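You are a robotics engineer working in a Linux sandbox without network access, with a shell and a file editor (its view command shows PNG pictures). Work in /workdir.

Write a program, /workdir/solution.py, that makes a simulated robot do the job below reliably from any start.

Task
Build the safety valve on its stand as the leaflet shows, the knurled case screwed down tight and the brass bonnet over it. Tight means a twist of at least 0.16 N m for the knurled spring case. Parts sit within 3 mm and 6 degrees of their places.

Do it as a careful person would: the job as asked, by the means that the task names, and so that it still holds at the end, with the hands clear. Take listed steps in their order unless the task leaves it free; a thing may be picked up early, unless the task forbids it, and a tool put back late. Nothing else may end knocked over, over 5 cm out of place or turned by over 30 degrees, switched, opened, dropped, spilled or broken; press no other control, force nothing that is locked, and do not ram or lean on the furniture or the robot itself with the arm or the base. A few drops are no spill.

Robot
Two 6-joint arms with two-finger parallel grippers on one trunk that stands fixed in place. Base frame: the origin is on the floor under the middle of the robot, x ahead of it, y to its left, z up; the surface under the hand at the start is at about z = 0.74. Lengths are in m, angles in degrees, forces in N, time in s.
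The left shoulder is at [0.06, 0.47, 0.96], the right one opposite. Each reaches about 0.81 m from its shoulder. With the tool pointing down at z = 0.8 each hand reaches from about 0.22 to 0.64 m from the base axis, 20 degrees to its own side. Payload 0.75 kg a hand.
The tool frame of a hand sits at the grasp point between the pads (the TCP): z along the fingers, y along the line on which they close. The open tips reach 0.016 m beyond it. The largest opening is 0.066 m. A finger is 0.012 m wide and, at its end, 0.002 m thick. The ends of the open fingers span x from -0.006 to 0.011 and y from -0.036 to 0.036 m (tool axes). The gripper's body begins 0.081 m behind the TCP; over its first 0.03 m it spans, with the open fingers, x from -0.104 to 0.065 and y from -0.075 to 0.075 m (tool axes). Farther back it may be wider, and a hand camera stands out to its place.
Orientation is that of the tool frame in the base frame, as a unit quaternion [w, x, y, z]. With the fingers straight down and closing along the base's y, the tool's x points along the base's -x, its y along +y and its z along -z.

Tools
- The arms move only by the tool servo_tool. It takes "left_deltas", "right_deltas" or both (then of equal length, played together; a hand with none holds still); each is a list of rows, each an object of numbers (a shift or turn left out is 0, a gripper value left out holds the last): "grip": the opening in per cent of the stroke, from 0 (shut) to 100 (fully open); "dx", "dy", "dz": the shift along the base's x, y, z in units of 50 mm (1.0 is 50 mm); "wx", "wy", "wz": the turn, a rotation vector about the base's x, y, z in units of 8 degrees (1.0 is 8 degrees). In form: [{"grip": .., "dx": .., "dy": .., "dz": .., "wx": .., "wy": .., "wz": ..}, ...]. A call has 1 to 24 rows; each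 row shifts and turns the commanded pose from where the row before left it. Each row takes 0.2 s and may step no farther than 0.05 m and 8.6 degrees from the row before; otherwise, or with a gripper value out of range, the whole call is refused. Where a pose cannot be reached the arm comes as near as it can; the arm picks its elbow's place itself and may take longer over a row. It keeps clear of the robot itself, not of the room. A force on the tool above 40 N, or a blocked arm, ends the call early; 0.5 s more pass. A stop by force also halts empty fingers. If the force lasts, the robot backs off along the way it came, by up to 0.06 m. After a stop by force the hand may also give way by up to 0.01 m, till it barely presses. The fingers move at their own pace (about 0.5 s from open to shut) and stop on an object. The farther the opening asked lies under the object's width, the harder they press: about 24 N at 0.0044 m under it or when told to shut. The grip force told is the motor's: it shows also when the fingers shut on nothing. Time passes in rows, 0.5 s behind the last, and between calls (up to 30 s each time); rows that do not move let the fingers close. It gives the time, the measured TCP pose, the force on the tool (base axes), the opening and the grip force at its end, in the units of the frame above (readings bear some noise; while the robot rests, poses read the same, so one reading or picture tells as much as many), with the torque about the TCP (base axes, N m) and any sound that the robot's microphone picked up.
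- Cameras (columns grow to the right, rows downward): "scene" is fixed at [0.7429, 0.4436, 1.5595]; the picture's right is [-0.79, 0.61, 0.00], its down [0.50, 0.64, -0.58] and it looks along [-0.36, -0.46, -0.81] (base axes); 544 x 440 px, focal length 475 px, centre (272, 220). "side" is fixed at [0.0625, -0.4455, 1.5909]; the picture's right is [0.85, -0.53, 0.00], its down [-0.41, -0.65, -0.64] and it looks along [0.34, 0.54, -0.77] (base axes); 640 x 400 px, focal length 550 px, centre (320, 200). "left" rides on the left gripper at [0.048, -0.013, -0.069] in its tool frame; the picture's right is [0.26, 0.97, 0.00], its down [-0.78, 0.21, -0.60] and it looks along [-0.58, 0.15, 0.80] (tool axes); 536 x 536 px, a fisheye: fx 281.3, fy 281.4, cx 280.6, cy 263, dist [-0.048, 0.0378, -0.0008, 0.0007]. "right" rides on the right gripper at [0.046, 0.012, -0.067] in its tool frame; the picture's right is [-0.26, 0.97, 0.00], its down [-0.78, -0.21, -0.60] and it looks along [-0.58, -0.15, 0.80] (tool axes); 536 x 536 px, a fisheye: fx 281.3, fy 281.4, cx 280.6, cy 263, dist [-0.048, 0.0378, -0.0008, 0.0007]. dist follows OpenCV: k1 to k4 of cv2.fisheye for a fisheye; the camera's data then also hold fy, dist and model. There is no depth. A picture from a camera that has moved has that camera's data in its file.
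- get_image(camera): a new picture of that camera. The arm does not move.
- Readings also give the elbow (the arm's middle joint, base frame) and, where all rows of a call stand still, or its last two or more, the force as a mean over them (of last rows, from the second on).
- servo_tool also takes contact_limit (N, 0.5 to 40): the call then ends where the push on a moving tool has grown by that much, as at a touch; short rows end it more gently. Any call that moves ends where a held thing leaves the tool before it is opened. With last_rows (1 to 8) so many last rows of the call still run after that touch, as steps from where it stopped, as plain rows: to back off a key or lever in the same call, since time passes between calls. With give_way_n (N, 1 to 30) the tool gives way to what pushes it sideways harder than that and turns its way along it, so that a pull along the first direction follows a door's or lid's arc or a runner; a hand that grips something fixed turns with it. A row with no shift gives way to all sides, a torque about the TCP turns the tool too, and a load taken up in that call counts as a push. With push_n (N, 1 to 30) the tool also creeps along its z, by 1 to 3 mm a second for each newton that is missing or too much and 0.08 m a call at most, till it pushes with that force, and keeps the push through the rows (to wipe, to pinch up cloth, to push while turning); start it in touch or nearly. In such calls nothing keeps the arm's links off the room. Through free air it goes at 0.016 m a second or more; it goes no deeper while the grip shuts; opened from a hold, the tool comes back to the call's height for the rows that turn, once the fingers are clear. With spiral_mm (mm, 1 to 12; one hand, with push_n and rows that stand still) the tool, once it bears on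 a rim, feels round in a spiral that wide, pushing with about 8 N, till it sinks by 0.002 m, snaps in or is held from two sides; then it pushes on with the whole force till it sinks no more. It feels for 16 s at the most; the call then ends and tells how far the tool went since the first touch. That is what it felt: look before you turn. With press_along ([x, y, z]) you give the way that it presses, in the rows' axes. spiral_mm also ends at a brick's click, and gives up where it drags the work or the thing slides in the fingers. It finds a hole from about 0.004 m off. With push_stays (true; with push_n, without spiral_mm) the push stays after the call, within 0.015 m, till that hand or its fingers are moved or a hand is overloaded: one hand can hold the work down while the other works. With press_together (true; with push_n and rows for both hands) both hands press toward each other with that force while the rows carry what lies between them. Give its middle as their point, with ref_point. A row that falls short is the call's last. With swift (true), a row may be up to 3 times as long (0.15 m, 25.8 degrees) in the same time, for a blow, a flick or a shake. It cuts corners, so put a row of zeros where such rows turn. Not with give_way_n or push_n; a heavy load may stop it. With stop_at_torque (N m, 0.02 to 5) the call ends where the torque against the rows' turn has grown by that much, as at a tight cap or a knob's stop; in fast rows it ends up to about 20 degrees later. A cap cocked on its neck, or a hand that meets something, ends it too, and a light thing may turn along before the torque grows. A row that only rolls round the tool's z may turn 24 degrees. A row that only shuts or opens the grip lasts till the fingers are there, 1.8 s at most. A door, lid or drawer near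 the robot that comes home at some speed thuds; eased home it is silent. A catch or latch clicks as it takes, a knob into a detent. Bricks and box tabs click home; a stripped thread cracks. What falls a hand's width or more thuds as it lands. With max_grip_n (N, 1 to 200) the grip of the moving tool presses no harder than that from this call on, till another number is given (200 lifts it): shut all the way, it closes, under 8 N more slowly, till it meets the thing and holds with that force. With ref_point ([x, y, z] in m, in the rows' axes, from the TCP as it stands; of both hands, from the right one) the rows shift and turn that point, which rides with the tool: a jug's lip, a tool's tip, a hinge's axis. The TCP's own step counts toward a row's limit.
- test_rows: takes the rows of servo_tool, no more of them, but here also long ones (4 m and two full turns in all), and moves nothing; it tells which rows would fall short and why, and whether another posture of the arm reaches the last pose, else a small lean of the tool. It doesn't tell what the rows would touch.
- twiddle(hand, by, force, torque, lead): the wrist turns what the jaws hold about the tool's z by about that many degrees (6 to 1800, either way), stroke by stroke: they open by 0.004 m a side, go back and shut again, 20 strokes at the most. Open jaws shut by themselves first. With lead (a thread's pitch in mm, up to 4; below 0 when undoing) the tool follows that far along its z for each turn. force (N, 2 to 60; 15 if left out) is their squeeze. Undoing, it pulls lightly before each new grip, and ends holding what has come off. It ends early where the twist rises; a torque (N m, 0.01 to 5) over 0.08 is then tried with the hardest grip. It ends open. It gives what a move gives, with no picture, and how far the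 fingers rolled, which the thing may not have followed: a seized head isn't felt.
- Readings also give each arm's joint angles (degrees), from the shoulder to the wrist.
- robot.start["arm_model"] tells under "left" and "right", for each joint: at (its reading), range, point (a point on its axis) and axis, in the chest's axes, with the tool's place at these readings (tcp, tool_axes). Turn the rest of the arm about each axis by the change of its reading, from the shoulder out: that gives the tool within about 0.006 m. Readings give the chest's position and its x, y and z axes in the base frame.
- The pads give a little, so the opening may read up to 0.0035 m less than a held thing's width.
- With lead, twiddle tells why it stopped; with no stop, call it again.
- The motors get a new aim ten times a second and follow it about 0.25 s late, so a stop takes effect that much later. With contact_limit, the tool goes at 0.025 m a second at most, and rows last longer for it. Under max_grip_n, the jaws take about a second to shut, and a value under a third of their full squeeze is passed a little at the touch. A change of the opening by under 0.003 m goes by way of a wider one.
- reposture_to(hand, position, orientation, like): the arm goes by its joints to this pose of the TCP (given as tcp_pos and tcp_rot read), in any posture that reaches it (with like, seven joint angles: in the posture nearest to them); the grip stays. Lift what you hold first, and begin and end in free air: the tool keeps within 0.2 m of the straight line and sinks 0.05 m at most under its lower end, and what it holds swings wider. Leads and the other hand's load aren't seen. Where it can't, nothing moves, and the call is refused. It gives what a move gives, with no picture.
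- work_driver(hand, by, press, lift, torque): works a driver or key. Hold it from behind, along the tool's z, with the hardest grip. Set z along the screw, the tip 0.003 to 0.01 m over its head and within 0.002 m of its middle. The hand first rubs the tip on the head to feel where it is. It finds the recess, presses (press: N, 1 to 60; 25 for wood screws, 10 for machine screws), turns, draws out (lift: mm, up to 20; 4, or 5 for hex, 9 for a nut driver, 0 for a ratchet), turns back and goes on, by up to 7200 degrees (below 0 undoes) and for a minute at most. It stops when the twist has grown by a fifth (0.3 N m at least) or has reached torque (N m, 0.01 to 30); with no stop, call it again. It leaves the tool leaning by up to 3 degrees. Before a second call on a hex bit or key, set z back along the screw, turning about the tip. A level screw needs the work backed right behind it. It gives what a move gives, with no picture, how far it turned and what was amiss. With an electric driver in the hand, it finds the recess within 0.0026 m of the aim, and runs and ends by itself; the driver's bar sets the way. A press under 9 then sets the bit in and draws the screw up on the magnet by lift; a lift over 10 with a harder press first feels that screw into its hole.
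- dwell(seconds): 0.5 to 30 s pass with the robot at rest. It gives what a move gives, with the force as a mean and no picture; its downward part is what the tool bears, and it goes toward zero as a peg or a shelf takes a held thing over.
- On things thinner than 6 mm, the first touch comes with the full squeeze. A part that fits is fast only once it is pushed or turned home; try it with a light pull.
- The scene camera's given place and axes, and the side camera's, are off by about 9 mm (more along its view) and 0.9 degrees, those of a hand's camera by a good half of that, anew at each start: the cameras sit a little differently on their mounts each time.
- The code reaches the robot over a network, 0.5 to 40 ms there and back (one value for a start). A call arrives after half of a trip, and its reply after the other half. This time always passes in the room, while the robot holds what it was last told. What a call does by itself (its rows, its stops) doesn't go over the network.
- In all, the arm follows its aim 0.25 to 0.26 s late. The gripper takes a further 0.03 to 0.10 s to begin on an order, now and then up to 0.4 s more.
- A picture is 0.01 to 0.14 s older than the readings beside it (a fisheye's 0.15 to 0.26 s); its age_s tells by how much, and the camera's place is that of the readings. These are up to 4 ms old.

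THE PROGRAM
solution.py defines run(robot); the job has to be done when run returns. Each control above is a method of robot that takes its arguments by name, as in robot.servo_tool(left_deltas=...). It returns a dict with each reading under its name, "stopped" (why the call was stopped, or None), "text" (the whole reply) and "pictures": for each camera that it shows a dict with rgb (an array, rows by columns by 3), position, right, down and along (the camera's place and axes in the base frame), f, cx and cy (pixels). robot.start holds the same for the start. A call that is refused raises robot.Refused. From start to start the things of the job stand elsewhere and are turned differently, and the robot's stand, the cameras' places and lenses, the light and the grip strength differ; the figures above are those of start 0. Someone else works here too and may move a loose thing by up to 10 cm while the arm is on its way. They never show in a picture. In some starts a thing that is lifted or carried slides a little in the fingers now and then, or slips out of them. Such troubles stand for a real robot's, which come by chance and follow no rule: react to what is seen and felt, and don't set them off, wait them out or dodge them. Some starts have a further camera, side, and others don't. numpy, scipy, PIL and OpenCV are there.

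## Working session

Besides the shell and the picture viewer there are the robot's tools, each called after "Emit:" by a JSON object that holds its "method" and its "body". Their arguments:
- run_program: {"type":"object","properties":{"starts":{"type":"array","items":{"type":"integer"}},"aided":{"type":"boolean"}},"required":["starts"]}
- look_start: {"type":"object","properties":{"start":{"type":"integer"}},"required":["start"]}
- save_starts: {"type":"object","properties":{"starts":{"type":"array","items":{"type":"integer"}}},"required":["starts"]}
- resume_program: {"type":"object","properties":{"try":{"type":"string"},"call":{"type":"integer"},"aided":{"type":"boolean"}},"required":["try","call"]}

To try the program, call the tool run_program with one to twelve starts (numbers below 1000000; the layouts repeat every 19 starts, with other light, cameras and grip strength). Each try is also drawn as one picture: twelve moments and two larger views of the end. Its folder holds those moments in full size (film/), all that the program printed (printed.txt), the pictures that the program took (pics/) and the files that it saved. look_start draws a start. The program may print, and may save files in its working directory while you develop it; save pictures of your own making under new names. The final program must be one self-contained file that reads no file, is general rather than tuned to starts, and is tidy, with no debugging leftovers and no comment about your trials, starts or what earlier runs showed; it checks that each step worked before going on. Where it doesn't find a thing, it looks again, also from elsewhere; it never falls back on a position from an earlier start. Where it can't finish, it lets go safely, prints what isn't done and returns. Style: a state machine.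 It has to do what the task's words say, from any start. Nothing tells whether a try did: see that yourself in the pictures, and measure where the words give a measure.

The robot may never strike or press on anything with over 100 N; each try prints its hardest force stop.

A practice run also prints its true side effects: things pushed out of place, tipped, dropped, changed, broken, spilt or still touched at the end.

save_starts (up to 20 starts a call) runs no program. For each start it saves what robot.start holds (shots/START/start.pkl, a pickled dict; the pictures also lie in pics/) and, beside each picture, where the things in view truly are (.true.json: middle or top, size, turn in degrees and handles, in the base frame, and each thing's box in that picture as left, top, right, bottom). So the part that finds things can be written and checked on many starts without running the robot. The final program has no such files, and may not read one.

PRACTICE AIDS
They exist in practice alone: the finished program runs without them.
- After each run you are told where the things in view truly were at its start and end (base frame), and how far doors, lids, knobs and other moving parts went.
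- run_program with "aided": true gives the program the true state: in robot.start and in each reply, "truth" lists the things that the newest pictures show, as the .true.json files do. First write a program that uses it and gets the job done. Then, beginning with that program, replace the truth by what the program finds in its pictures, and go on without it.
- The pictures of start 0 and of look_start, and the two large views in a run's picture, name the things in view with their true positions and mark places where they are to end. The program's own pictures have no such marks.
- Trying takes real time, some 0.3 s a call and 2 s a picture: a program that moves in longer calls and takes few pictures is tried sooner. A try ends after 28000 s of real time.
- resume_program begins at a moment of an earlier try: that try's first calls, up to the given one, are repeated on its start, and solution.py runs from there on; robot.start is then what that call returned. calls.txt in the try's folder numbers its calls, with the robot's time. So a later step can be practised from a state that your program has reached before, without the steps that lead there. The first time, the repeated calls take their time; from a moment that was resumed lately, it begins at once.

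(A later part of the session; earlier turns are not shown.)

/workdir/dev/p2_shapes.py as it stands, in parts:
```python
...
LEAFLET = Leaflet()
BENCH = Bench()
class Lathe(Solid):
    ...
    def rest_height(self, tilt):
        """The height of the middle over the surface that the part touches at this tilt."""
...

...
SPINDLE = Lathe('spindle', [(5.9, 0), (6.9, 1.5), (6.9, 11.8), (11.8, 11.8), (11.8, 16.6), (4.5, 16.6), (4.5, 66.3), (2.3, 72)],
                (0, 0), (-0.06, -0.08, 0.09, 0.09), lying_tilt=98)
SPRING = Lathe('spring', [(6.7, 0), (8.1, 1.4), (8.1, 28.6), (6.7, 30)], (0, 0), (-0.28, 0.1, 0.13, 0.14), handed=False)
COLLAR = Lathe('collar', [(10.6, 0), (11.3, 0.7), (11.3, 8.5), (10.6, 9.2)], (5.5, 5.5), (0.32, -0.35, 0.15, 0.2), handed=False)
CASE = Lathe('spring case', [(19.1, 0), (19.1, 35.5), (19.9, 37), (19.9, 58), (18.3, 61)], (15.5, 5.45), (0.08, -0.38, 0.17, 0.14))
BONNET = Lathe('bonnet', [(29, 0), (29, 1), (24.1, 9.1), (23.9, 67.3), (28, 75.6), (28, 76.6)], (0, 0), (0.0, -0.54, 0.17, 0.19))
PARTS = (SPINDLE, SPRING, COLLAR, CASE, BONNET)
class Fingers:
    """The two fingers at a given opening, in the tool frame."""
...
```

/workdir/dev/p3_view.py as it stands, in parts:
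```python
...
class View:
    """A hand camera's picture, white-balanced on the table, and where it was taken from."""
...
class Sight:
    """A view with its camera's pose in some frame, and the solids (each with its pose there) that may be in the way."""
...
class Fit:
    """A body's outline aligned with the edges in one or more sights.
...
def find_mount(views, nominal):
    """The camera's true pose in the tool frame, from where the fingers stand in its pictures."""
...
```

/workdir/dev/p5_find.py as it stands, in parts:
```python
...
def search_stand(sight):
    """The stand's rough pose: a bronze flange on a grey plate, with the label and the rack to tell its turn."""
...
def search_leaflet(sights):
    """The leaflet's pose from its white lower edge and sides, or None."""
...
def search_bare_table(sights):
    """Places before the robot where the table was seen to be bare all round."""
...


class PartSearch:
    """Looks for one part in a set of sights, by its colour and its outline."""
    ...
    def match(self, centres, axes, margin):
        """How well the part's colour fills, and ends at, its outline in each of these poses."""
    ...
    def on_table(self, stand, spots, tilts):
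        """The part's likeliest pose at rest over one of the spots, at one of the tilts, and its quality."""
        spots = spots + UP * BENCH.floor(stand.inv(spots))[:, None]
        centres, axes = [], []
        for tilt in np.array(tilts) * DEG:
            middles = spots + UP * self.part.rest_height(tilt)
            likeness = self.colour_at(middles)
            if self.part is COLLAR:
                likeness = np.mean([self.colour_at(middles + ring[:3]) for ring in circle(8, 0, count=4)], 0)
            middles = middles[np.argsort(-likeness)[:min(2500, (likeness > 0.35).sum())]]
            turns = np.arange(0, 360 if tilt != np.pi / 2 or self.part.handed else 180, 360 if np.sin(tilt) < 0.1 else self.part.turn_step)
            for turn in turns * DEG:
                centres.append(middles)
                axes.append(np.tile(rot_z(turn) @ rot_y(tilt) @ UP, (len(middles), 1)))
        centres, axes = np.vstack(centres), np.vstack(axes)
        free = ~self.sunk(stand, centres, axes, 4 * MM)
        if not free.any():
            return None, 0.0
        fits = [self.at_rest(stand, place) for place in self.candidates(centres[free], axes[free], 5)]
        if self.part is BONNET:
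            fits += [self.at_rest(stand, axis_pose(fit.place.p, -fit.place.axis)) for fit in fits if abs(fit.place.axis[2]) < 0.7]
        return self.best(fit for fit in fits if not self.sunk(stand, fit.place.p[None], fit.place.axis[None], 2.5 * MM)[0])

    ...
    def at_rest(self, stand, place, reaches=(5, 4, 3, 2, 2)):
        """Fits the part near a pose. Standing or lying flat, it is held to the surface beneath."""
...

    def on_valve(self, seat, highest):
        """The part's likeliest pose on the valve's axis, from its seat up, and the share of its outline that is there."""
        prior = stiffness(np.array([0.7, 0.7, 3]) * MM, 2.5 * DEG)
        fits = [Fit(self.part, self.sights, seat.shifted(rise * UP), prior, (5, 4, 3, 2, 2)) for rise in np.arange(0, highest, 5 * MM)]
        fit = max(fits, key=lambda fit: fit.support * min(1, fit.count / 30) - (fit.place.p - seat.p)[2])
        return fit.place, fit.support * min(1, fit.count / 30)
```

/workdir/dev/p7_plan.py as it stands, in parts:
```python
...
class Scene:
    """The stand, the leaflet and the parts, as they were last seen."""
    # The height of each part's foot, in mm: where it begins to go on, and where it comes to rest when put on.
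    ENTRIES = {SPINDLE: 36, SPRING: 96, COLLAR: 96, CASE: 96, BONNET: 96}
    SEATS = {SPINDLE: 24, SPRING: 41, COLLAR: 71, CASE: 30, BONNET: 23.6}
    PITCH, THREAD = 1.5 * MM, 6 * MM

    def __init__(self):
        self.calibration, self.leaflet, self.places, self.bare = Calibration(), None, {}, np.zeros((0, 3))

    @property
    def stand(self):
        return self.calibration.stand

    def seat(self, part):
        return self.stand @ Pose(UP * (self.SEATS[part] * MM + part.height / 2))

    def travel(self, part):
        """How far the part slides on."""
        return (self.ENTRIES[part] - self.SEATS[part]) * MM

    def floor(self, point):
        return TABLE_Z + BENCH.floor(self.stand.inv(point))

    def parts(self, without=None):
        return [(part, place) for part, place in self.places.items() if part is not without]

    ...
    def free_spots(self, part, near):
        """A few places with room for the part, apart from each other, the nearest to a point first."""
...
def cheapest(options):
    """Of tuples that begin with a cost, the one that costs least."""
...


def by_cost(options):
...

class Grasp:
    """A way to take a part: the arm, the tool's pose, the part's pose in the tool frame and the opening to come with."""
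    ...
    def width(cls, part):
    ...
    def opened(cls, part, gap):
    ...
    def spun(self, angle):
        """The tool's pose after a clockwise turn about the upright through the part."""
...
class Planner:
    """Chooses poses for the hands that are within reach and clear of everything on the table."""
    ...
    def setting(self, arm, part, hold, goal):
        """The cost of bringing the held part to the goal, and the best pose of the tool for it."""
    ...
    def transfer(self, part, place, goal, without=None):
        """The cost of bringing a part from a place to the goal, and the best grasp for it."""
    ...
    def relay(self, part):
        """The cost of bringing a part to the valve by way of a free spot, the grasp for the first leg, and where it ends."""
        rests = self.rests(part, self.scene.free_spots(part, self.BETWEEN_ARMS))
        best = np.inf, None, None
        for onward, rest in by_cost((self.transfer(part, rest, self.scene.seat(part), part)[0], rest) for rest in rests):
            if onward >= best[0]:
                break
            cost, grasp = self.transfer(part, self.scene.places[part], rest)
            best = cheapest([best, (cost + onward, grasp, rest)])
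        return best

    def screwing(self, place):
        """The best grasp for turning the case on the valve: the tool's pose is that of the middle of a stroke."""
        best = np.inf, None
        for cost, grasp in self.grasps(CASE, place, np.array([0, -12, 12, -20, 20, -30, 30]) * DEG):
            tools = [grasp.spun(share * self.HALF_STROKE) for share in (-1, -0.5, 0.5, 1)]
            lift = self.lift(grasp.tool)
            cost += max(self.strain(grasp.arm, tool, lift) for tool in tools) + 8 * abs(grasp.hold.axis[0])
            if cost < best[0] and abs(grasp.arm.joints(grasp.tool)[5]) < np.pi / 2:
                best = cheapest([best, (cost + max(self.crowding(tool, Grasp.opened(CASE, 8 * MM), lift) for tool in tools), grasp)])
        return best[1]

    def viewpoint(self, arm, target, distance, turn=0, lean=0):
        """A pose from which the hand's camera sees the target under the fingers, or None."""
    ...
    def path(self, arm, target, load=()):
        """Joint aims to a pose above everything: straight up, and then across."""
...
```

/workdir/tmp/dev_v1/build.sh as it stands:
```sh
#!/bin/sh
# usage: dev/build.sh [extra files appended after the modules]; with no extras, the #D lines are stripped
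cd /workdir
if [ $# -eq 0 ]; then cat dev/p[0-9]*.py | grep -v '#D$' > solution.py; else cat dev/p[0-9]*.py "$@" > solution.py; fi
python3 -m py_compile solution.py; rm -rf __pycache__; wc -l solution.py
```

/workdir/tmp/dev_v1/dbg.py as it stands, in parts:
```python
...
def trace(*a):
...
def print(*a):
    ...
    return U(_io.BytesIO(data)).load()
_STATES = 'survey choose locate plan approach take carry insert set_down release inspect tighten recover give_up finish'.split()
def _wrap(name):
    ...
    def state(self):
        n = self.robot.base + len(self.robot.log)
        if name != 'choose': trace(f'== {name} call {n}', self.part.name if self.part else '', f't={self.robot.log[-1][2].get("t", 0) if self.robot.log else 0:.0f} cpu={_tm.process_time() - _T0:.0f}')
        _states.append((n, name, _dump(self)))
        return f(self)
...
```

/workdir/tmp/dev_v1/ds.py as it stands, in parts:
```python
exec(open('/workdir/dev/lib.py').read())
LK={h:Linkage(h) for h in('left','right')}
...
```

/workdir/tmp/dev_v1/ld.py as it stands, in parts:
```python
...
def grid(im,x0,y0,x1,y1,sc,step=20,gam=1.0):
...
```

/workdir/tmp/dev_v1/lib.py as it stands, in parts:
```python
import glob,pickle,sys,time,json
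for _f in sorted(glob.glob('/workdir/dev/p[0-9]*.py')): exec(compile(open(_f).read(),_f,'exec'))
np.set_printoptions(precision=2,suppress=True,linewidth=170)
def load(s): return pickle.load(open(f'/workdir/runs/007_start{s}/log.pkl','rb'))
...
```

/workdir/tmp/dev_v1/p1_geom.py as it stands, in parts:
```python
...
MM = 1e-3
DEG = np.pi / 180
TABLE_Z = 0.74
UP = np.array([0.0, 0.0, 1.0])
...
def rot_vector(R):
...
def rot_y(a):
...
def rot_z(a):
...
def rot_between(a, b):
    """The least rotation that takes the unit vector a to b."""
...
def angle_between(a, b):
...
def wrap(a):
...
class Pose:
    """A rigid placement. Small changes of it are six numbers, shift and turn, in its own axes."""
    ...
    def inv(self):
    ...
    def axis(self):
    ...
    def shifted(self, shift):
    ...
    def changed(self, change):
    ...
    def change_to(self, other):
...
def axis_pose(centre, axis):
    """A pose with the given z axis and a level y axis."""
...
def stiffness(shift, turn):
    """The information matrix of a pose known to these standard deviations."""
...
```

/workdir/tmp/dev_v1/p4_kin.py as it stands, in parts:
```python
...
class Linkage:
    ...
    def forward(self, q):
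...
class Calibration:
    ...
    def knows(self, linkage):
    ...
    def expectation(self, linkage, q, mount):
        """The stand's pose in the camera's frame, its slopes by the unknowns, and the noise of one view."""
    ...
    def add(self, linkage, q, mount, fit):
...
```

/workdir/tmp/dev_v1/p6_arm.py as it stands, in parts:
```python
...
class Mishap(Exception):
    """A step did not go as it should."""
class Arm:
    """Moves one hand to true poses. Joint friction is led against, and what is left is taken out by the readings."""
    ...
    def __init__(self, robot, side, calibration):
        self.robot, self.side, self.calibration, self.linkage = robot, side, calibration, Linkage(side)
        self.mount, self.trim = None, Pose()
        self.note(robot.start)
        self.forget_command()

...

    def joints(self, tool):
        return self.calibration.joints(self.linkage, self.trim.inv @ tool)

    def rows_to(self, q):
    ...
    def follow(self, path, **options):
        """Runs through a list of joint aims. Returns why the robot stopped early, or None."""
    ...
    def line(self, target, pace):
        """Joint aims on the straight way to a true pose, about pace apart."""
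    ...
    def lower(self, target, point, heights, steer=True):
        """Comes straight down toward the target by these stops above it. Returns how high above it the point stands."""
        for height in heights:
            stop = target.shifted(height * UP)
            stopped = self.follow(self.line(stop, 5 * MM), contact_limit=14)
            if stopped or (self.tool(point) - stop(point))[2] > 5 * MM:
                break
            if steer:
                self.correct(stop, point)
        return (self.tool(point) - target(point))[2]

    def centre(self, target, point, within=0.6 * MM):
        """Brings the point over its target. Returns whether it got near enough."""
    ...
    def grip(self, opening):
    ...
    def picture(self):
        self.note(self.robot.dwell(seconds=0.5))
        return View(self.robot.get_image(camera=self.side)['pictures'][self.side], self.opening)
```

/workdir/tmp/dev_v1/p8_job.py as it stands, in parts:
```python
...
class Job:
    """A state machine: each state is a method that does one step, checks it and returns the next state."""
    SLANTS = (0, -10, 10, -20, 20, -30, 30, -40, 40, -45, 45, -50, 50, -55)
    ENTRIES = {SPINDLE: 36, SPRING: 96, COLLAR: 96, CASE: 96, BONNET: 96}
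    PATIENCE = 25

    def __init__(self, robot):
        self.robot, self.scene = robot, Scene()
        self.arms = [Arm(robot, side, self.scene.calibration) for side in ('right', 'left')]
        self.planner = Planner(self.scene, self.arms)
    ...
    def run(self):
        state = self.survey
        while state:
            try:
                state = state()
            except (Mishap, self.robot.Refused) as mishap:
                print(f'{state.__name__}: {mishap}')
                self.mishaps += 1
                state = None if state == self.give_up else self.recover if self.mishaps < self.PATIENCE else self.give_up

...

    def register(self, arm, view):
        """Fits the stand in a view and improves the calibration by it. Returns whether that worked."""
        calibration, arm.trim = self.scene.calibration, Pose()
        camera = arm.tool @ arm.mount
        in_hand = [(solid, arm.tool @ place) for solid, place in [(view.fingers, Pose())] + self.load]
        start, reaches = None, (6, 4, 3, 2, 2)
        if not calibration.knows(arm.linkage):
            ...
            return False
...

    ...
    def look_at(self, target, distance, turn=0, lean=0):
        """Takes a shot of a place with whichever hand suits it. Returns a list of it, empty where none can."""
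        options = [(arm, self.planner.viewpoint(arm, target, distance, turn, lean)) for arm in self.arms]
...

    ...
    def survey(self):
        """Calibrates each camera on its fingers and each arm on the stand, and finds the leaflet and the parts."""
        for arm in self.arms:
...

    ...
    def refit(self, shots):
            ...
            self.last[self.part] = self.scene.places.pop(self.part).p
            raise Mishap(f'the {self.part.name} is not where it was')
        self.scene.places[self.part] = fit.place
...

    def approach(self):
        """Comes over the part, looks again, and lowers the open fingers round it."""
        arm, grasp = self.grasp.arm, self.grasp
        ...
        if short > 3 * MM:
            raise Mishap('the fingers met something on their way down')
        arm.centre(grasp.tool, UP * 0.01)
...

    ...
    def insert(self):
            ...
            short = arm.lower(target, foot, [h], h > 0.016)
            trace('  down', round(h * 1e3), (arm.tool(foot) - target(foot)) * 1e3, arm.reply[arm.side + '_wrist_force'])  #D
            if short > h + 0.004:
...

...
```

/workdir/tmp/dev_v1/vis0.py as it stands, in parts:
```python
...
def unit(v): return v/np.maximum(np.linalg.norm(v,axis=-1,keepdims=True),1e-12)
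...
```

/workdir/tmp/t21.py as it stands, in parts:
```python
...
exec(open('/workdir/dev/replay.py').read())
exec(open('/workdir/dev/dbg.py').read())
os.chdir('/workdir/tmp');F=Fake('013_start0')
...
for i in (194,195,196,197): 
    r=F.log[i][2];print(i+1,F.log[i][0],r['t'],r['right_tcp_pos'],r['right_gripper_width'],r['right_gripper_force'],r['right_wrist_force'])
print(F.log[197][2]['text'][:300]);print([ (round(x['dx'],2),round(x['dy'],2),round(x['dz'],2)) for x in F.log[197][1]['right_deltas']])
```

```bash
cd /workdir; python3 - <<'E'
s=open('dev/p5_find.py').read()
s=s.replace('''        spots = spots + UP * BENCH.floor(stand.inv(spots))[:, None]
''','''        floors = BENCH.floor(stand.inv(spots))
        spots = np.vstack([spots, (spots + UP * floors[:, None])[floors > 0]])
''')
s=s.replace('''    def on_valve(self, seat, highest):
        """The part's likeliest pose on the valve's axis, from its seat up, and the share of its outline that is there."""
        prior = stiffness(np.array([0.7, 0.7, 3]) * MM, 2.5 * DEG)
        fits = [Fit(self.part, self.sights, seat.shifted(rise * UP), prior, (5, 4, 3, 2, 2)) for rise in np.arange(0, highest, 5 * MM)]
''','''    def on_valve(self, seat):
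        """The part's likeliest pose on the valve's axis, from its seat up, and the share of its outline that is there."""
        prior = stiffness(np.array([0.7, 0.7, 3]) * MM, 2.5 * DEG)
        rises = np.arange(0, TABLE_Z + 0.1 + self.part.height / 2 - seat.p[2], 3 * MM)
        fits = [Fit(self.part, self.sights, seat.shifted(rise * UP), prior, (4, 3, 2, 2)) for rise in rises]
''')
open('dev/p5_find.py','w').write(s)
s=open('dev/p7_plan.py').read()
s=s.replace('''    # The height of each part's foot, in mm: where it begins to go on, and where it comes to rest when put on.
    ENTRIES = {SPINDLE: 36, SPRING: 96, COLLAR: 96, CASE: 96, BONNET: 96}
    SEATS = {SPINDLE: 24, SPRING: 41, COLLAR: 71, CASE: 30, BONNET: 23.6}
    PITCH, THREAD = 1.5 * MM, 6 * MM
''','''    # The height of each part's foot, in mm: where the close fit begins, where it comes to rest, and where it belongs.
    ENTRIES = {SPINDLE: 36, SPRING: 96, COLLAR: 96, CASE: 40, BONNET: 86}
    LANDINGS = {SPINDLE: 24, SPRING: 41, COLLAR: 71, CASE: 30.2, BONNET: 24}
    SEATS = {**LANDINGS, CASE: 24.2}
    PITCH = 1.5 * MM
''')
s=s.replace('''    def seat(self, part):
        return self.stand @ Pose(UP * (self.SEATS[part] * MM + part.height / 2))

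    def travel(self, part):
        """How far the part slides on."""
        return (self.ENTRIES[part] - self.SEATS[part]) * MM
''','''    def on_valve(self, part, heights=LANDINGS):
        return self.stand @ Pose(UP * (heights[part] * MM + part.height / 2))
''')
s=s.replace("self.scene.seat(part)","self.scene.on_valve(part)")
open('dev/p7_plan.py','w').write(s)
E
rm dev/p8_job.py
cat > dev/p8_look.py <<'E'


# ---------------------------------------------------------------- looking about

class Workplace:
    """Moves the hands over the table, one at a time, and keeps the scene true to what their cameras see.

    A shot is a view with the tool's pose and the camera's pose on the tool.
    """
    DOUBTFUL, GOOD, SURE = 0.3, 0.55, 0.72
    SPOTS = grid(np.arange(0.16, 0.7, 0.003), np.arange(-0.52, 0.48, 0.003), [TABLE_Z])
    LOOKOUTS = grid([0.3, 0.5], [-0.4, -0.2, 0, 0.2, 0.36], [TABLE_Z])

    def __init__(self, robot):
        self.robot, self.scene = robot, Scene()
        self.arms = [Arm(robot, side, self.scene.calibration) for side in ('right', 'left')]
        self.planner = Planner(self.scene, self.arms)
        self.arm, self.load, self.built, self.hints = None, [], [], {}

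    def park(self, arm):
        arm.trim = Pose()
        arm.travel(self.planner.path(arm, Pose([0.3, 0.45 * arm.outward, 1.0], rot_y(np.pi))))

    def go(self, arm, tool):
        """Brings a hand to a pose, or as far over it as is above everything, the other hand being out of the way."""
        if self.arm not in (None, arm):
            self.park(self.arm)
        self.arm, arm.trim = arm, Pose()
        arm.travel(self.planner.path(arm, tool, self.load))

    def rise(self):
        lift = self.planner.lift(self.arm.tool, self.load)
        if lift > 3 * MM:
            self.arm.travel(self.arm.line(self.arm.tool.shifted(lift * UP), 0.012))

    def register(self, arm, view):
        """Fits the stand in a view and improves the calibration by it. Returns whether that worked."""
        calibration, arm.trim = self.scene.calibration, Pose()
        camera = arm.tool @ arm.mount
        in_hand = [(solid, arm.tool @ place) for solid, place in [(view.fingers, Pose())] + self.load]
        start, reaches = None, (6, 4, 3, 2, 2)
        if not calibration.knows(arm.linkage):
            rough = search_stand(Sight(view, camera, in_hand))
            start, reaches = camera.inv @ rough, (12, 10, 8, 6, 4, 3, 2, 2)
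            if not calibration.sightings:
                calibration.values[:3] = *rough.p[:2], rot_vector(rough.R)[2]
        sight = Sight(view, Pose(), [(solid, camera.inv @ place) for solid, place in in_hand + self.scene.parts()])
        expected, slopes, noise = calibration.expectation(arm.linkage, arm.q, arm.mount)
        fit = Fit(BENCH, [sight], expected, np.linalg.inv(slopes @ calibration.covariance @ slopes.T + noise), reaches, start)
        trace('   register', arm.side, bool(start), fit.count, fit.support, expected.change_to(fit.place) * np.repeat([1e3, 1 / DEG], 3))  #D
        if fit.support < 0.45 or fit.count < (180 if start else 50):
            return False
        calibration.add(arm.linkage, arm.q, arm.mount, fit)
        expected, _, noise = calibration.expectation(arm.linkage, arm.q, arm.mount)
        seen = expected.changed(np.linalg.solve(fit.info + np.linalg.inv(noise), fit.info @ expected.change_to(fit.place)))
        arm.trim = self.scene.stand @ seen.inv @ arm.mount.inv @ arm.tool.inv
        return True

    def calibrate(self, arm, view):
        """Finds the camera on the hand, and the stand before it. Returns whether both worked."""
        arm.mount = find_mount([view], arm.linkage.forward(arm.q).inv @ view.camera)
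        return arm.mount is not None and self.register(arm, view)

    def look(self):
        view = self.arm.picture()
        self.register(self.arm, view)
        return view, self.arm.tool, self.arm.mount

    def look_at(self, target, distance, turn=0, lean=0):
        """Takes a shot of a place with whichever hand suits it. Returns a list of it, empty where none can."""
        options = [(arm, self.planner.viewpoint(arm, target, distance, turn, lean)) for arm in self.arms]
        options = [(angle_between(tool.axis, -UP) + 0.3 * (arm is not self.arm), arm, tool) for arm, tool in options if tool]
        if not options:
            return []
        self.go(*cheapest(options)[1:])
        return [self.look()]

    def look_round(self, spot, distance):
        spot = np.r_[spot[:2], TABLE_Z]
        return [shot for turn, lean in ((-50, 0), (0, 25), (50, 0)) for shot in self.look_at(spot, distance, turn, lean)]

    def sights(self, shots, part=None):
        """Shots as sights of one part, with the fingers and all other things as what may hide it."""
        things = [(BENCH, self.scene.stand)] + self.scene.parts(part)
        return [Sight(view, tool @ mount, [(view.fingers, tool)] + things) for view, tool, mount in shots]

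    def search(self, part, shots, near=None, reach=0.16, enough=SURE):
        """Searches the shots for a loose part. Notes its place where the match is good enough, else a hint. Returns the match."""
        spots = self.SPOTS if near is None else self.SPOTS[np.linalg.norm((self.SPOTS - near)[:, :2], axis=1) < reach]
        if self.scene.leaflet:
            spots = spots[LEAFLET.distance(self.scene.leaflet.inv(spots)) > 0]
        if not shots or not len(spots):
            return 0.0
        search = PartSearch(part, self.sights(shots, part))
        place, quality = search.on_table(self.scene.stand, spots, (0, part.lying_tilt))
        if quality < 0.78:
            odd_place, odd_quality = search.on_table(self.scene.stand, spots, (25, 48, 70) + (115, 180) * part.handed)
            if odd_quality > quality + 0.07:
                place, quality = odd_place, odd_quality
        trace('search', part.name, quality, place and (place.p * 1e3, place.axis))  #D
        if quality > enough:
            self.scene.places[part] = place
        if quality > self.DOUBTFUL:
            self.hints[part] = place.p
        return quality

    def remeasure(self, part, shots):
        """Fits a loose part where it was last seen. Returns the fit and its quality."""
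        search = PartSearch(part, self.sights(shots, part))
        fit = search.at_rest(self.scene.stand, self.scene.places[part], (8, 6, 4, 3, 2, 2))
        trace('remeasure', part.name, search.quality(fit), fit.count, fit.support, (fit.place.p - self.scene.places[part].p) * 1e3, angle_between(self.scene.places[part].axis, fit.place.axis) / DEG)  #D
        return fit, search.quality(fit)

    def lose(self, part):
        self.hints[part] = self.scene.places.pop(part).p

    def review(self, shots, spot):
        """Checks that the loose parts round a spot are still where they were."""
        for part, place in self.scene.parts():
            if shots and part not in self.built and np.linalg.norm((place.p - spot)[:2]) < 0.13:
                fit, quality = self.remeasure(part, shots)
                if fit.count > 60 and quality < self.DOUBTFUL:
                    self.lose(part)
                    self.search(part, shots, spot)

    def hunt(self, part):
        """Looks for a loose part, first where it is likeliest, then all over the table. Returns whether it is found."""
        hint = self.hints.get(part, self.scene.stand.p)
        for spot in [hint, *sorted(self.LOOKOUTS, key=lambda spot: np.linalg.norm(spot - hint))]:
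            shots = self.look_round(spot, 0.18)
            self.review(shots, spot)
            if self.DOUBTFUL < self.search(part, shots, spot) <= self.SURE:
                self.search(part, self.look_round(self.hints[part], 0.1), self.hints[part], 0.03, self.GOOD)
            if part in self.scene.places:
                return True
        return False
E
cat > dev/p9_job.py <<'E'


# ---------------------------------------------------------------- the job

class Job(Workplace):
    """A state machine: each state is a method that does one step, checks it and returns the next state."""
    MOST_STEPS, MOST_MISHAPS = 400, 25
    TIGHT, AMPLE = 0.16, 0.23
    # Views for the survey: the spot looked at (ahead of the stand, toward the arm's side), distance, turn and lean.
    SURVEY = (((-0.03, 0.05), 0.2, 40, 0), ((-0.02, 0), 0.13, -20, 0), ((0, 0), 0.15, 10, 28), ((-0.04, 0.02), 0.13, 85, 5),
              ((0.12, 0.17), 0.18, 0, 10), ((-0.02, 0.27), 0.2, 0, 0))

    def __init__(self, robot):
        super().__init__(robot)
        self.part = self.grasp = self.origin = self.goal = self.target = None
        self.gripped, self.blocked, self.twist, self.tight = 0.0, 0, 0.0, False
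        self.not_found = set()

    def run(self):
        state, mishaps = self.survey, 0
        for _ in range(self.MOST_STEPS):
            if state is None or mishaps > self.MOST_MISHAPS:
                break
            try:
                state = state()
            except (Mishap, self.robot.Refused) as mishap:
                print(f'{state.__name__}: {mishap}')
                state, mishaps = self.recover, mishaps + 1
        self.withdraw()

    # ---- states that find things

    def survey(self):
        """Calibrates each camera on its fingers and each arm on the stand, and finds the leaflet and the parts."""
        calibration = self.scene.calibration
        unready = [arm for arm in self.arms if not calibration.knows(arm.linkage)
                   and not self.calibrate(arm, View(self.robot.start['pictures'][arm.side], arm.opening))]
        for arm in self.arms[::-1]:
            self.park(arm)
        for arm in unready:
            for x, y, turn in ((0.4, 0.05, 30), (0.38, -0.08, 0), (0.42, 0.15, 70), (0.35, 0, -40)):
                self.go(arm, self.planner.viewpoint(arm, np.array([x, y * arm.outward, TABLE_Z]), 0.2, turn * arm.outward))
                if self.calibrate(arm, arm.picture()):
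                    break
            else:
                raise Mishap(f'the {arm.side} camera does not find the stand')
        taken = []
        for arm in self.arms:
            for (ahead, aside), distance, turn, lean in self.SURVEY:
                spot = self.scene.stand.p + [ahead, aside * arm.outward, 0]
                tool = self.planner.viewpoint(arm, spot, distance, turn * arm.outward, lean)
                if tool:
                    self.go(arm, tool)
                    taken.append((self.look()[0], arm, arm.q))
        shots = [(view, calibration.tool(arm.linkage, q), arm.mount) for view, arm, q in taken]
        sights = self.sights(shots)
        self.scene.leaflet, self.scene.bare = search_leaflet(sights), search_bare_table(sights)
        trace('stand', self.scene.stand.p * 1e3, calibration.values[2] / DEG, 'leaflet', self.scene.leaflet and (self.scene.leaflet.p * 1e3, rot_vector(self.scene.leaflet.R)[2] / DEG), 'bare', len(self.scene.bare))  #D
        for part in PARTS[::-1]:
            self.search(part, shots)
        return self.choose

    def choose(self):
        if CASE in self.built and not self.tight:
            return self.tighten
        loose = PARTS[len(self.built):]
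        if not loose:
            return None
        missing = [part for part in loose if part not in self.scene.places and (part is loose[0] or part not in self.not_found)]
        self.part = missing[-1] if missing else loose[0]
        return self.locate if missing else self.plan

    def locate(self):
        if not self.hunt(self.part):
            if self.part in self.not_found:
                print(f'the {self.part.name} is nowhere to be seen')
                return None
            self.not_found.add(self.part)
        return self.choose

    # ---- states that fetch a part

    def plan(self):
        """Chooses how to take the part: straight to the valve, by way of a free spot, or after a neighbour has made room."""
        part, planner, places = self.part, self.planner, self.scene.places
        self.goal = self.scene.on_valve(part)
        cost, self.grasp = planner.transfer(part, places[part], self.goal)
        trace('plan direct', cost)  #D
        if cost > 9:
            relay_cost, grasp, rest = planner.relay(part)
            trace('plan relay', relay_cost)  #D
            if relay_cost + 1 < cost:
                self.grasp, self.goal = grasp, rest
        if not self.grasp:
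            return self.plan_room
        trace('plan', part.name, self.grasp.arm.side, self.grasp.hold.axis, self.grasp.opening * 1e3, self.grasp.arm.joints(self.grasp.tool) / DEG, 'goal', self.goal.p * 1e3, self.goal.axis)  #D
        return self.approach

    def plan_room(self):
        place = self.scene.places[self.part]
        neighbours = by_cost((np.linalg.norm(there.p - place.p), other, there) for other, there in self.scene.parts(self.part)
                             if other not in self.built)
        for distance, other, there in neighbours:
            spots = [spot for spot in self.scene.free_spots(other, Planner.BETWEEN_ARMS) if np.linalg.norm(spot - place.p) > distance + 0.04]
            options = by_cost((*self.planner.transfer(other, there, rest), rest) for rest in Planner.rests(other, spots[:2]))
            if distance < 0.14 and options:
                self.part, (_, self.grasp, self.goal) = other, options[0]
                return self.approach
        self.lose(self.part)
        raise Mishap(f'there is no way to take the {self.part.name}')

    def follow_part(self):
        """Looks at the part that is to be taken, and shifts the grasp with it."""
        old = self.scene.places[self.part]
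        fit, quality = self.remeasure(self.part, [self.look()])
        if quality < self.GOOD - 0.1:
            self.lose(self.part)
            raise Mishap(f'the {self.part.name} is not where it was')
        self.scene.places[self.part] = fit.place
        self.grasp.tool = Pose(fit.place.p, rot_between(old.axis, fit.place.axis)) @ Pose(-old.p) @ self.grasp.tool

    def approach(self):
        """Comes over the part, looks again, and lowers the open fingers round it."""
        arm, grasp = self.grasp.arm, self.grasp
        self.go(arm, grasp.tool)
        self.follow_part()
        arm.grip(grasp.opening)
        place = self.scene.places[self.part]
        over = place.p[2] + self.part.rest_height(angle_between(place.axis, -UP)) + 0.012 - grasp.tool(Fingers.TIP)[2]
        arm.lower(grasp.tool, Fingers.PAD, (over + 0.025, over))
        self.follow_part()
        arm.centre(grasp.tool.shifted(over * UP), Fingers.PAD, 1.0 * MM)
        short = arm.lower(grasp.tool, Fingers.PAD, [*np.arange(over - 0.016, 0.012, -0.016), 0.006, 0])
        trace('short', short * 1e3, (arm.tool.p - grasp.tool.p) * 1e3)  #D
        if short > 3 * MM:
            self.lose(self.part)
            raise Mishap('the fingers met something on their way down')
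        arm.centre(grasp.tool, Fingers.PAD)
        return self.take

    def take(self):
        arm, part = self.arm, self.part
        self.origin = self.grasp.tool @ self.grasp.hold
        hold = arm.tool.inv @ self.origin
        arm.grip(0)
        self.gripped = arm.opening
        self.lose(part)
        trace('take', hold.p * 1e3, hold.axis, 'width', arm.opening * 1e3, Grasp.width(part) * 1e3, arm.reply[arm.side + '_gripper_force'])  #D
        if not -4 * MM < self.gripped - Grasp.width(part) < 2 * MM:
            raise Mishap(f'the fingers did not close on the {part.name}')
        self.load = [(part, axis_pose(hold.p * [1, 0, 1], unit(hold.axis * [1, 0, 1])))]
        self.rise()
        return self.carry if self.held_well() else self.put_aside

    def held_well(self):
        """Measures how the part lies in the hand. Returns whether it is still held as it should be."""
        (part, hold), (view, tool, mount) = self.load[0], self.look()
        if self.arm.opening < 2 * MM:
            raise Mishap(f'the {part.name} slipped out of the fingers')
        found, quality = PartSearch(part, [Sight(view, tool @ mount, [(view.fingers, tool)])]).in_hand(tool, hold)
        trace('hold', quality, (found.p - hold.p) * 1e3, (found.axis - hold.axis) / DEG, 'width', self.arm.opening * 1e3)  #D
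        if quality < self.GOOD - 0.1:
            return False
        self.load = [(part, found)]
        return abs(self.arm.opening - self.gripped) < 1.5 * MM

    def carry(self):
        self.target = self.planner.setting(self.arm, *self.load[0], self.goal)[1]
        if not self.target:
            return self.put_aside
        self.go(self.arm, self.target)
        if np.linalg.norm((self.goal.p - self.scene.stand.p)[:2]) > 0.01:
            self.held_well()
            return self.set_down
        return self.insert if self.held_well() else self.put_aside

    # ---- states that put a part down

    def aim(self):
        """The tool's pose that brings the part, as it lies in the hand now, to the goal; and the part's foot in the tool frame."""
        part, hold = self.load[0]
        R = rot_between(self.target.R @ hold.axis, self.goal.axis) @ self.target.R
        return Pose(self.goal.p - R @ hold.p, R), hold(-UP * part.height / 2)

    def release(self):
        self.arm.grip(max(Grasp.opened(self.part, 9 * MM), self.arm.opening + 0.012))
        self.load = []
        self.rise()
        self.arm.grip(Arm.STROKE)

    def insert(self):
        """Centres the part over the place where the close fit begins, and slides it down to its seat."""
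        arm, part = self.arm, self.part
        self.goal = self.scene.on_valve(part)
        entry = (Scene.ENTRIES[part] - Scene.LANDINGS[part]) * MM
        target, foot = self.aim()
        if self.planner.lift(target, self.load) > entry + 0.035:
            arm.lower(target, foot, entry + np.array([0.06, 0.044, 0.028, 0.012]))
            if not self.held_well():
                return self.put_aside
        self.goal = self.scene.on_valve(part).shifted(rot_z(2.4 * self.blocked) @ [0.8 * MM * (self.blocked > 1), 0, 0])
        target, foot = self.aim()
        arm.lower(target, foot, (entry + 0.009, entry + 0.004))
        centred = arm.centre(target.shifted((entry + 0.004) * UP), foot)
        trace('centred', centred, (arm.tool(foot) - target(foot)) * 1e3, arm.nudge / DEG)  #D
        short = arm.lower(target, foot, np.arange(entry - 0.008, 0.008, -0.014))
        if short < 0.03 and not arm.reply['stopped']:
            short = arm.lower(target, foot, [-0.003], steer=False)
        trace('seated', (arm.tool(foot) - target(foot)) * 1e3, arm.reply[arm.side + '_wrist_force'], arm.opening * 1e3)  #D
        if short > 2.5 * MM and arm.opening > 2 * MM:
            print(f'insert: the {part.name} did not go home')
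            self.blocked += 1
            self.rise()
            return self.carry if self.blocked % 3 and self.held_well() else self.put_aside
        self.scene.places[part] = self.scene.on_valve(part)
        self.release()
        return self.inspect

    def put_aside(self):
        """Takes a part that is badly held to where it can be put down and taken anew."""
        part, hold = self.load[0]
        here = self.arm.tool(hold.p)
        rests = Planner.rests(part, self.scene.free_spots(part, here))
        if self.origin.p[2] < self.scene.floor(self.origin.p) + 0.045 and np.linalg.norm((self.origin.p - here)[:2]) < 0.02:
            rests.append(self.origin)
        options = [(self.planner.setting(self.arm, part, hold, rest), rest) for rest in rests]
        options = by_cost((cost + 12 * np.linalg.norm((rest.p - here)[:2]) + 2 * (rest.axis[2] < 0.9), tool, rest) for (cost, tool), rest in options)
        if not options:
            raise Mishap(f'there is nowhere to put the {part.name} down')
        _, self.target, self.goal = options[0]
        trace('aside', self.goal.p * 1e3, self.goal.axis)  #D
        self.go(self.arm, self.target)
        self.held_well()
        return self.set_down

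    def set_down(self):
        target, foot = self.aim()
        short = self.arm.lower(target, self.load[0][1].p, (0.05, 0.02, 0.006, -0.001))
        trace('set down', short * 1e3)  #D
        self.scene.places[self.part] = self.goal
        self.release()
        return self.choose

    def inspect(self):
        """Looks whether the part sits on the valve as it should. One that hangs too high is taken again."""
        part, seat = self.part, self.scene.on_valve(self.part, Scene.SEATS)
        if part in self.built:
            self.built.remove(part)
        for turn in (0, 55, -55):
            shots = self.look_at(seat.p, 0.09, turn, 22)
            place, support = PartSearch(part, self.sights(shots, part)).on_valve(seat) if shots else (None, 0)
            trace('inspect', part.name, support, place and ((place.p - seat.p) * 1e3, angle_between(place.axis, UP) / DEG))  #D
            if support > 0.6:
                break
        else:
            self.scene.places.pop(part, None)
            self.hints[part] = seat.p
            print(f'inspect: the {part.name} is not on the valve')
            return self.choose
        self.scene.places[part] = place
        if place.p[2] < self.scene.on_valve(part).p[2] + 2.5 * MM and angle_between(place.axis, UP) < 5 * DEG:
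            self.built.append(part)
            self.blocked = 0
        if part is CASE:
            self.tight = self.twist >= self.TIGHT and place.p[2] < seat.p[2] + 1.5 * MM
        return self.choose

    # ---- screwing the case down

    def tighten(self):
        """Turns the case stroke by stroke till it takes hold, then by small steps till the twist is ample."""
        self.part, self.twist = CASE, 0.0
        grasp = self.planner.screwing(Pose([*self.scene.stand.p[:2], self.scene.places[CASE].p[2]]))
        if not grasp:
            raise Mishap('no hand can turn the spring case')
        arm, half, opening = grasp.arm, Planner.HALF_STROKE, Grasp.opened(CASE, 8 * MM)
        lowest = grasp.tool.p[2] + self.scene.on_valve(CASE, Scene.SEATS).p[2] - self.scene.places[CASE].p[2]
        trace('screwing', arm.side, grasp.hold.axis, arm.joints(grasp.spun(-half)) / DEG, arm.joints(grasp.spun(half)) / DEG)  #D

        def arc(start, end):
            return [arm.joints(grasp.spun(angle)) for angle in np.linspace(start, end, int(abs(end - start) / (6.5 * DEG)) + 2)[1:]]

        self.go(arm, grasp.spun(-half))
        self.look()
        arm.grip(opening)
        if arm.lower(grasp.spun(-half), Fingers.PAD, (0.024, 0.008, 0)) > 4 * MM:
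            raise Mishap('the fingers met something on their way down')
        free_twists, attempts = [0.08], 0
        for _ in range(24):
            arm.centre(grasp.spun(-half), Fingers.PAD, 1.0 * MM)
            arm.grip(0)
            if abs(arm.opening - Grasp.width(CASE)) > 4 * MM:
                raise Mishap('the fingers did not close on the spring case')
            if attempts % 2:
                angle = self.wrench(grasp, np.median(free_twists))
                attempts += 1
            else:
                grasp.tool = grasp.tool.shifted(-min(Scene.PITCH * half / np.pi, max(grasp.tool.p[2] - lowest, 0)) * UP)
                stiff = arm.follow(arc(-half, half), stop_at_torque=0.1) or arm.twist > np.median(free_twists) + 0.12
                angle = wrap(rot_vector(grasp.tool.R @ arm.tool.R.T)[2])
                trace('stroke', bool(stiff), angle / DEG, arm.twist, (arm.tool(Fingers.PAD) - grasp.tool(Fingers.PAD)) * 1e3, arm.opening * 1e3)  #D
                if stiff:
                    attempts += 1
                else:
                    free_twists.append(arm.twist)
            arm.grip(opening)
            if self.twist >= (self.AMPLE if attempts < 4 else self.TIGHT) or attempts >= 10:
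                break
            arm.travel(arc(angle, -half))
        self.release()
        if self.twist < self.TIGHT:
            raise Mishap('the spring case did not become tight')
        return self.inspect

    def wrench(self, grasp, friction):
        """Turns on by small steps, and notes the twist that the case holds against. Returns the stroke's angle at the end."""
        twists = []
        for angle in np.arange(4, 41, 3) * DEG - Planner.HALF_STROKE:
            if self.arm.follow([self.arm.joints(grasp.spun(angle))] * 3):
                raise Mishap('the hand was stopped on the spring case')
            twists.append(self.arm.twist - friction)
            if min(twists[-2:]) >= self.AMPLE and len(twists) > 1:
                break
        self.twist = max(map(min, twists, twists[1:]))
        trace('wrench', friction, np.array(twists), self.twist)  #D
        return angle

    # ---- when something went wrong, and the end

    def recover(self):
        """Frees the hand and raises it. A part that is still held is put aside; one that is not is looked for."""
        if not len(self.scene.bare):
            return self.survey
        arm = self.arm
        if self.load:
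            arm.grip(0)
            if arm.opening > 2 * MM:
                self.rise()
                return self.put_aside
            self.hints[self.part] = arm.tool(self.load[0][1].p)
            self.load = []
        arm.grip(min(arm.opening + 0.012, Arm.STROKE) if abs(arm.reply[arm.side + '_gripper_force']) > 3 else arm.opening)
        self.rise()
        arm.grip(Arm.STROKE)
        over_valve = np.linalg.norm((arm.tool.p - self.scene.stand.p)[:2]) < 0.035
        return self.inspect if over_valve and self.part in PARTS[:len(self.built) + 1] else self.choose

    def withdraw(self):
        """Puts down what is held, takes the hand away, and tells what is left undone."""
        steps = [self.put_aside, self.set_down] * bool(self.load) + [self.release, lambda: self.park(self.arm)] * bool(self.part)
        for step in steps:
            try:
                if self.load or step not in (self.set_down, self.release):
                    step()
            except (Mishap, self.robot.Refused) as mishap:
                print(f'withdraw: {mishap}')
        undone = [f'the {part.name} is not fitted' for part in PARTS if part not in self.built]
        undone += ['the spring case is not tight'] * (not self.tight)
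        print('Not done: ' + '; '.join(undone) if undone else f'The valve is built; the case holds {self.twist:.2f} N m.')


def run(robot):
    Job(robot).run()
E
python3 - <<'E'
s=open('/workdir/dev/p6_arm.py').read()
s=s.replace("        self.mount, self.trim = None, Pose()\n","        self.mount, self.trim, self.outward = None, Pose(), np.sign(self.linkage.shoulder[1])\n")
s=s.replace('''    def joints(self, tool):
        return self.calibration.joints(self.linkage, self.trim.inv @ tool)
''','''    @property
    def twist(self):
        """The torque against a clockwise roll of the tool, the wrist's friction included."""
        return -float(self.linkage.forward(self.q).axis @ self.reply[self.side + '_moment'])

    def joints(self, tool):
        return self.calibration.joints(self.linkage, self.trim.inv @ tool)
''')
s=s.replace('''        """Comes straight down toward the target by these stops above it. Returns how high above it the point stands."""
        for height in heights:
            stop = target.shifted(height * UP)
''','''        """Comes straight down toward the target by these stops above it. Returns how high above it the point stands."""
        for height in heights:
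            stop = target.shifted(height * UP)
            if height > 0.01 and (self.tool(point) - stop(point))[2] < 3 * MM:
                continue
''')
open('/workdir/dev/p6_arm.py','w').write(s)
s=open('/workdir/dev/dbg.py').read()
s=s.replace("'survey choose locate plan approach take carry insert set_down release inspect tighten recover give_up finish'","'survey choose locate plan plan_room approach take carry insert put_aside set_down inspect tighten recover withdraw'")
s=s.replace("if name != 'choose': trace(","if name not in ('choose', 'take', 'approach'): trace(")
s=s.replace("""f't={self.robot.log[-1][2].get("t", 0) if self.robot.log else 0:.0f} cpu=""","""f't={([0] + [r["t"] for _, _, r in self.robot.log[-3:] if "t" in r])[-1]:.0f} cpu=""")
open('/workdir/dev/dbg.py','w').write(s)
s=open('/workdir/dev/lib.py').read()
s=s.replace("for _f in sorted","def trace(*a): print(*(f'{x:.2f}' if isinstance(x,float) else x for x in a))\nfor _f in sorted")
open('/workdir/dev/lib.py','w').write(s)
E
dev/build.sh dev/dbg.py
```

```text
1743 solution.py
```

Emit:
{"method": "run_program", "body": {"starts": [2,3], "aided": true}}

```text
start 2: the program ran to its end; ended at 2551 s after 1543 calls; force stops 0; side effects: none; picture: runs/017_start2/film.png
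truly, at the start (base frame, m): valve spindle middle [0.356, -0.128, 0.776], turned -156.0 degrees; valve spring middle [0.491, -0.042, 0.755], turned -53.0 degrees; spring collar middle [0.485, 0.242, 0.744], turned 150.0 degrees; brass bonnet middle [0.48, -0.132, 0.778], turned -129.0 degrees; knurled spring case middle [0.502, 0.011, 0.77], turned 95.0 degrees; safety valve leaflet middle [0.71, 0.056, 0.873], turned -97.0 degrees
truly, at the end (base frame, m): valve spindle middle [0.275, 0.035, 0.751], turned 117.0 degrees; valve spring middle [0.491, -0.042, 0.755], turned -53.0 degrees; spring collar middle [0.485, 0.242, 0.744], turned 150.0 degrees; brass bonnet middle [0.48, -0.132, 0.778], turned -129.0 degrees; knurled spring case middle [0.502, 0.011, 0.77], turned 95.0 degrees; steam whistle middle [0.525, -0.615, 0.754], turned -82.0 degrees; card box left front ear middle [0.441, -0.763, 0.741], turned to 0.0 degrees (shut 90.0, open 0.0)
truly, parts that move: card box left inner wall turns from 90 (shut) to 0 (open) degrees: 0 at the start, 0 to 0 on the way, 0 at the end; card box left front ear turns from 90 (shut) to 0 (open) degrees: 0 at the start, 0 to 0 on the way, 0 at the end; card box left wall top turns from 90 (shut) to 0 (open) degrees: 0 at the start, 0 to 0 on the way, 0 at the end; card box left outer wall turns from 90 (shut) to 0 (open) degrees: 0 at the start, 0 to 0 on the way, 0 at the end; card box left back ear turns from 90 (shut) to 0 (open) degrees: 0 at the start, 0 to 0 on the way, 0 at the end
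insert: the spindle did not go home
insert: the spindle did not go home
inspect: the spindle is not on the valve
approach: the fingers met something on their way down
take: the fingers did not close on the spindle
approach: the fingers met something on their way down
approach: the fingers met something on their way down
approach: the fingers met something on their way down
approach: the fingers met something on their way down
approach: the fingers met something on their way down
approach: the fingers met something on their way down
approach: the fingers met something on their way down
approach: the fingers met something on their way down
approach: the fingers met something on their way down
approach: the fingers met something on their way down
approach: the fingers met something on their way down
approach: the fingers met something on their way down
approach: the fingers met something on their way down
approach: the fingers met something on their way down
approach: the fingers met something on their way down
approach: the fingers met something on their way down
approach: the fingers met something on their way down
approach: the fingers met something on their way down
approach: the fingers met something on their way down
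approach: the fingers met something on their way down
approach: the fingers met something on their way down
approach: the fingers met something on their way down
approach: the fingers met something on their way down
approach: the fingers met something on their way down
Not done: the spindle is not fitted; the spring is not fitted; the collar is not fitted; the spring case is not fitted; the bonnet is not fitted; the spring case is not tight
cpu 479

start 3: the program ran to its end; ended at 451 s after 299 calls; force stops 0; side effects: none; picture: runs/017_start3/film.png
truly, at the start (base frame, m): valve spindle middle [0.501, 0.002, 0.776], turned -112.0 degrees; valve spring middle [0.365, 0.185, 0.755], turned -62.0 degrees; spring collar middle [0.553, 0.153, 0.744], turned -95.0 degrees; brass bonnet middle [0.34, 0.069, 0.778], turned -140.0 degrees; knurled spring case middle [0.294, -0.125, 0.77], turned 47.0 degrees; safety valve leaflet middle [0.755, 0.0, 0.873], turned -105.0 degrees
truly, at the end (base frame, m): valve spindle middle [0.455, 0.075, 0.8], turned -113.0 degrees; valve spring middle [0.455, 0.075, 0.796], turned -25.0 degrees; spring collar middle [0.455, 0.075, 0.816], turned -110.0 degrees; brass bonnet middle [0.454, 0.075, 0.802], turned -116.0 degrees; knurled spring case middle [0.455, 0.075, 0.795], turned 74.0 degrees; steam whistle middle [0.625, -0.565, 0.754], turned -82.0 degrees; card box left front ear middle [0.541, -0.713, 0.741], turned to 0.0 degrees (shut 90.0, open 0.0)
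truly, parts that move: card box left front ear turns from 90 (shut) to 0 (open) degrees: 0 at the start, 0 to 0 on the way, 0 at the end
The valve is built; the case holds 0.25 N m.
cpu 28
```

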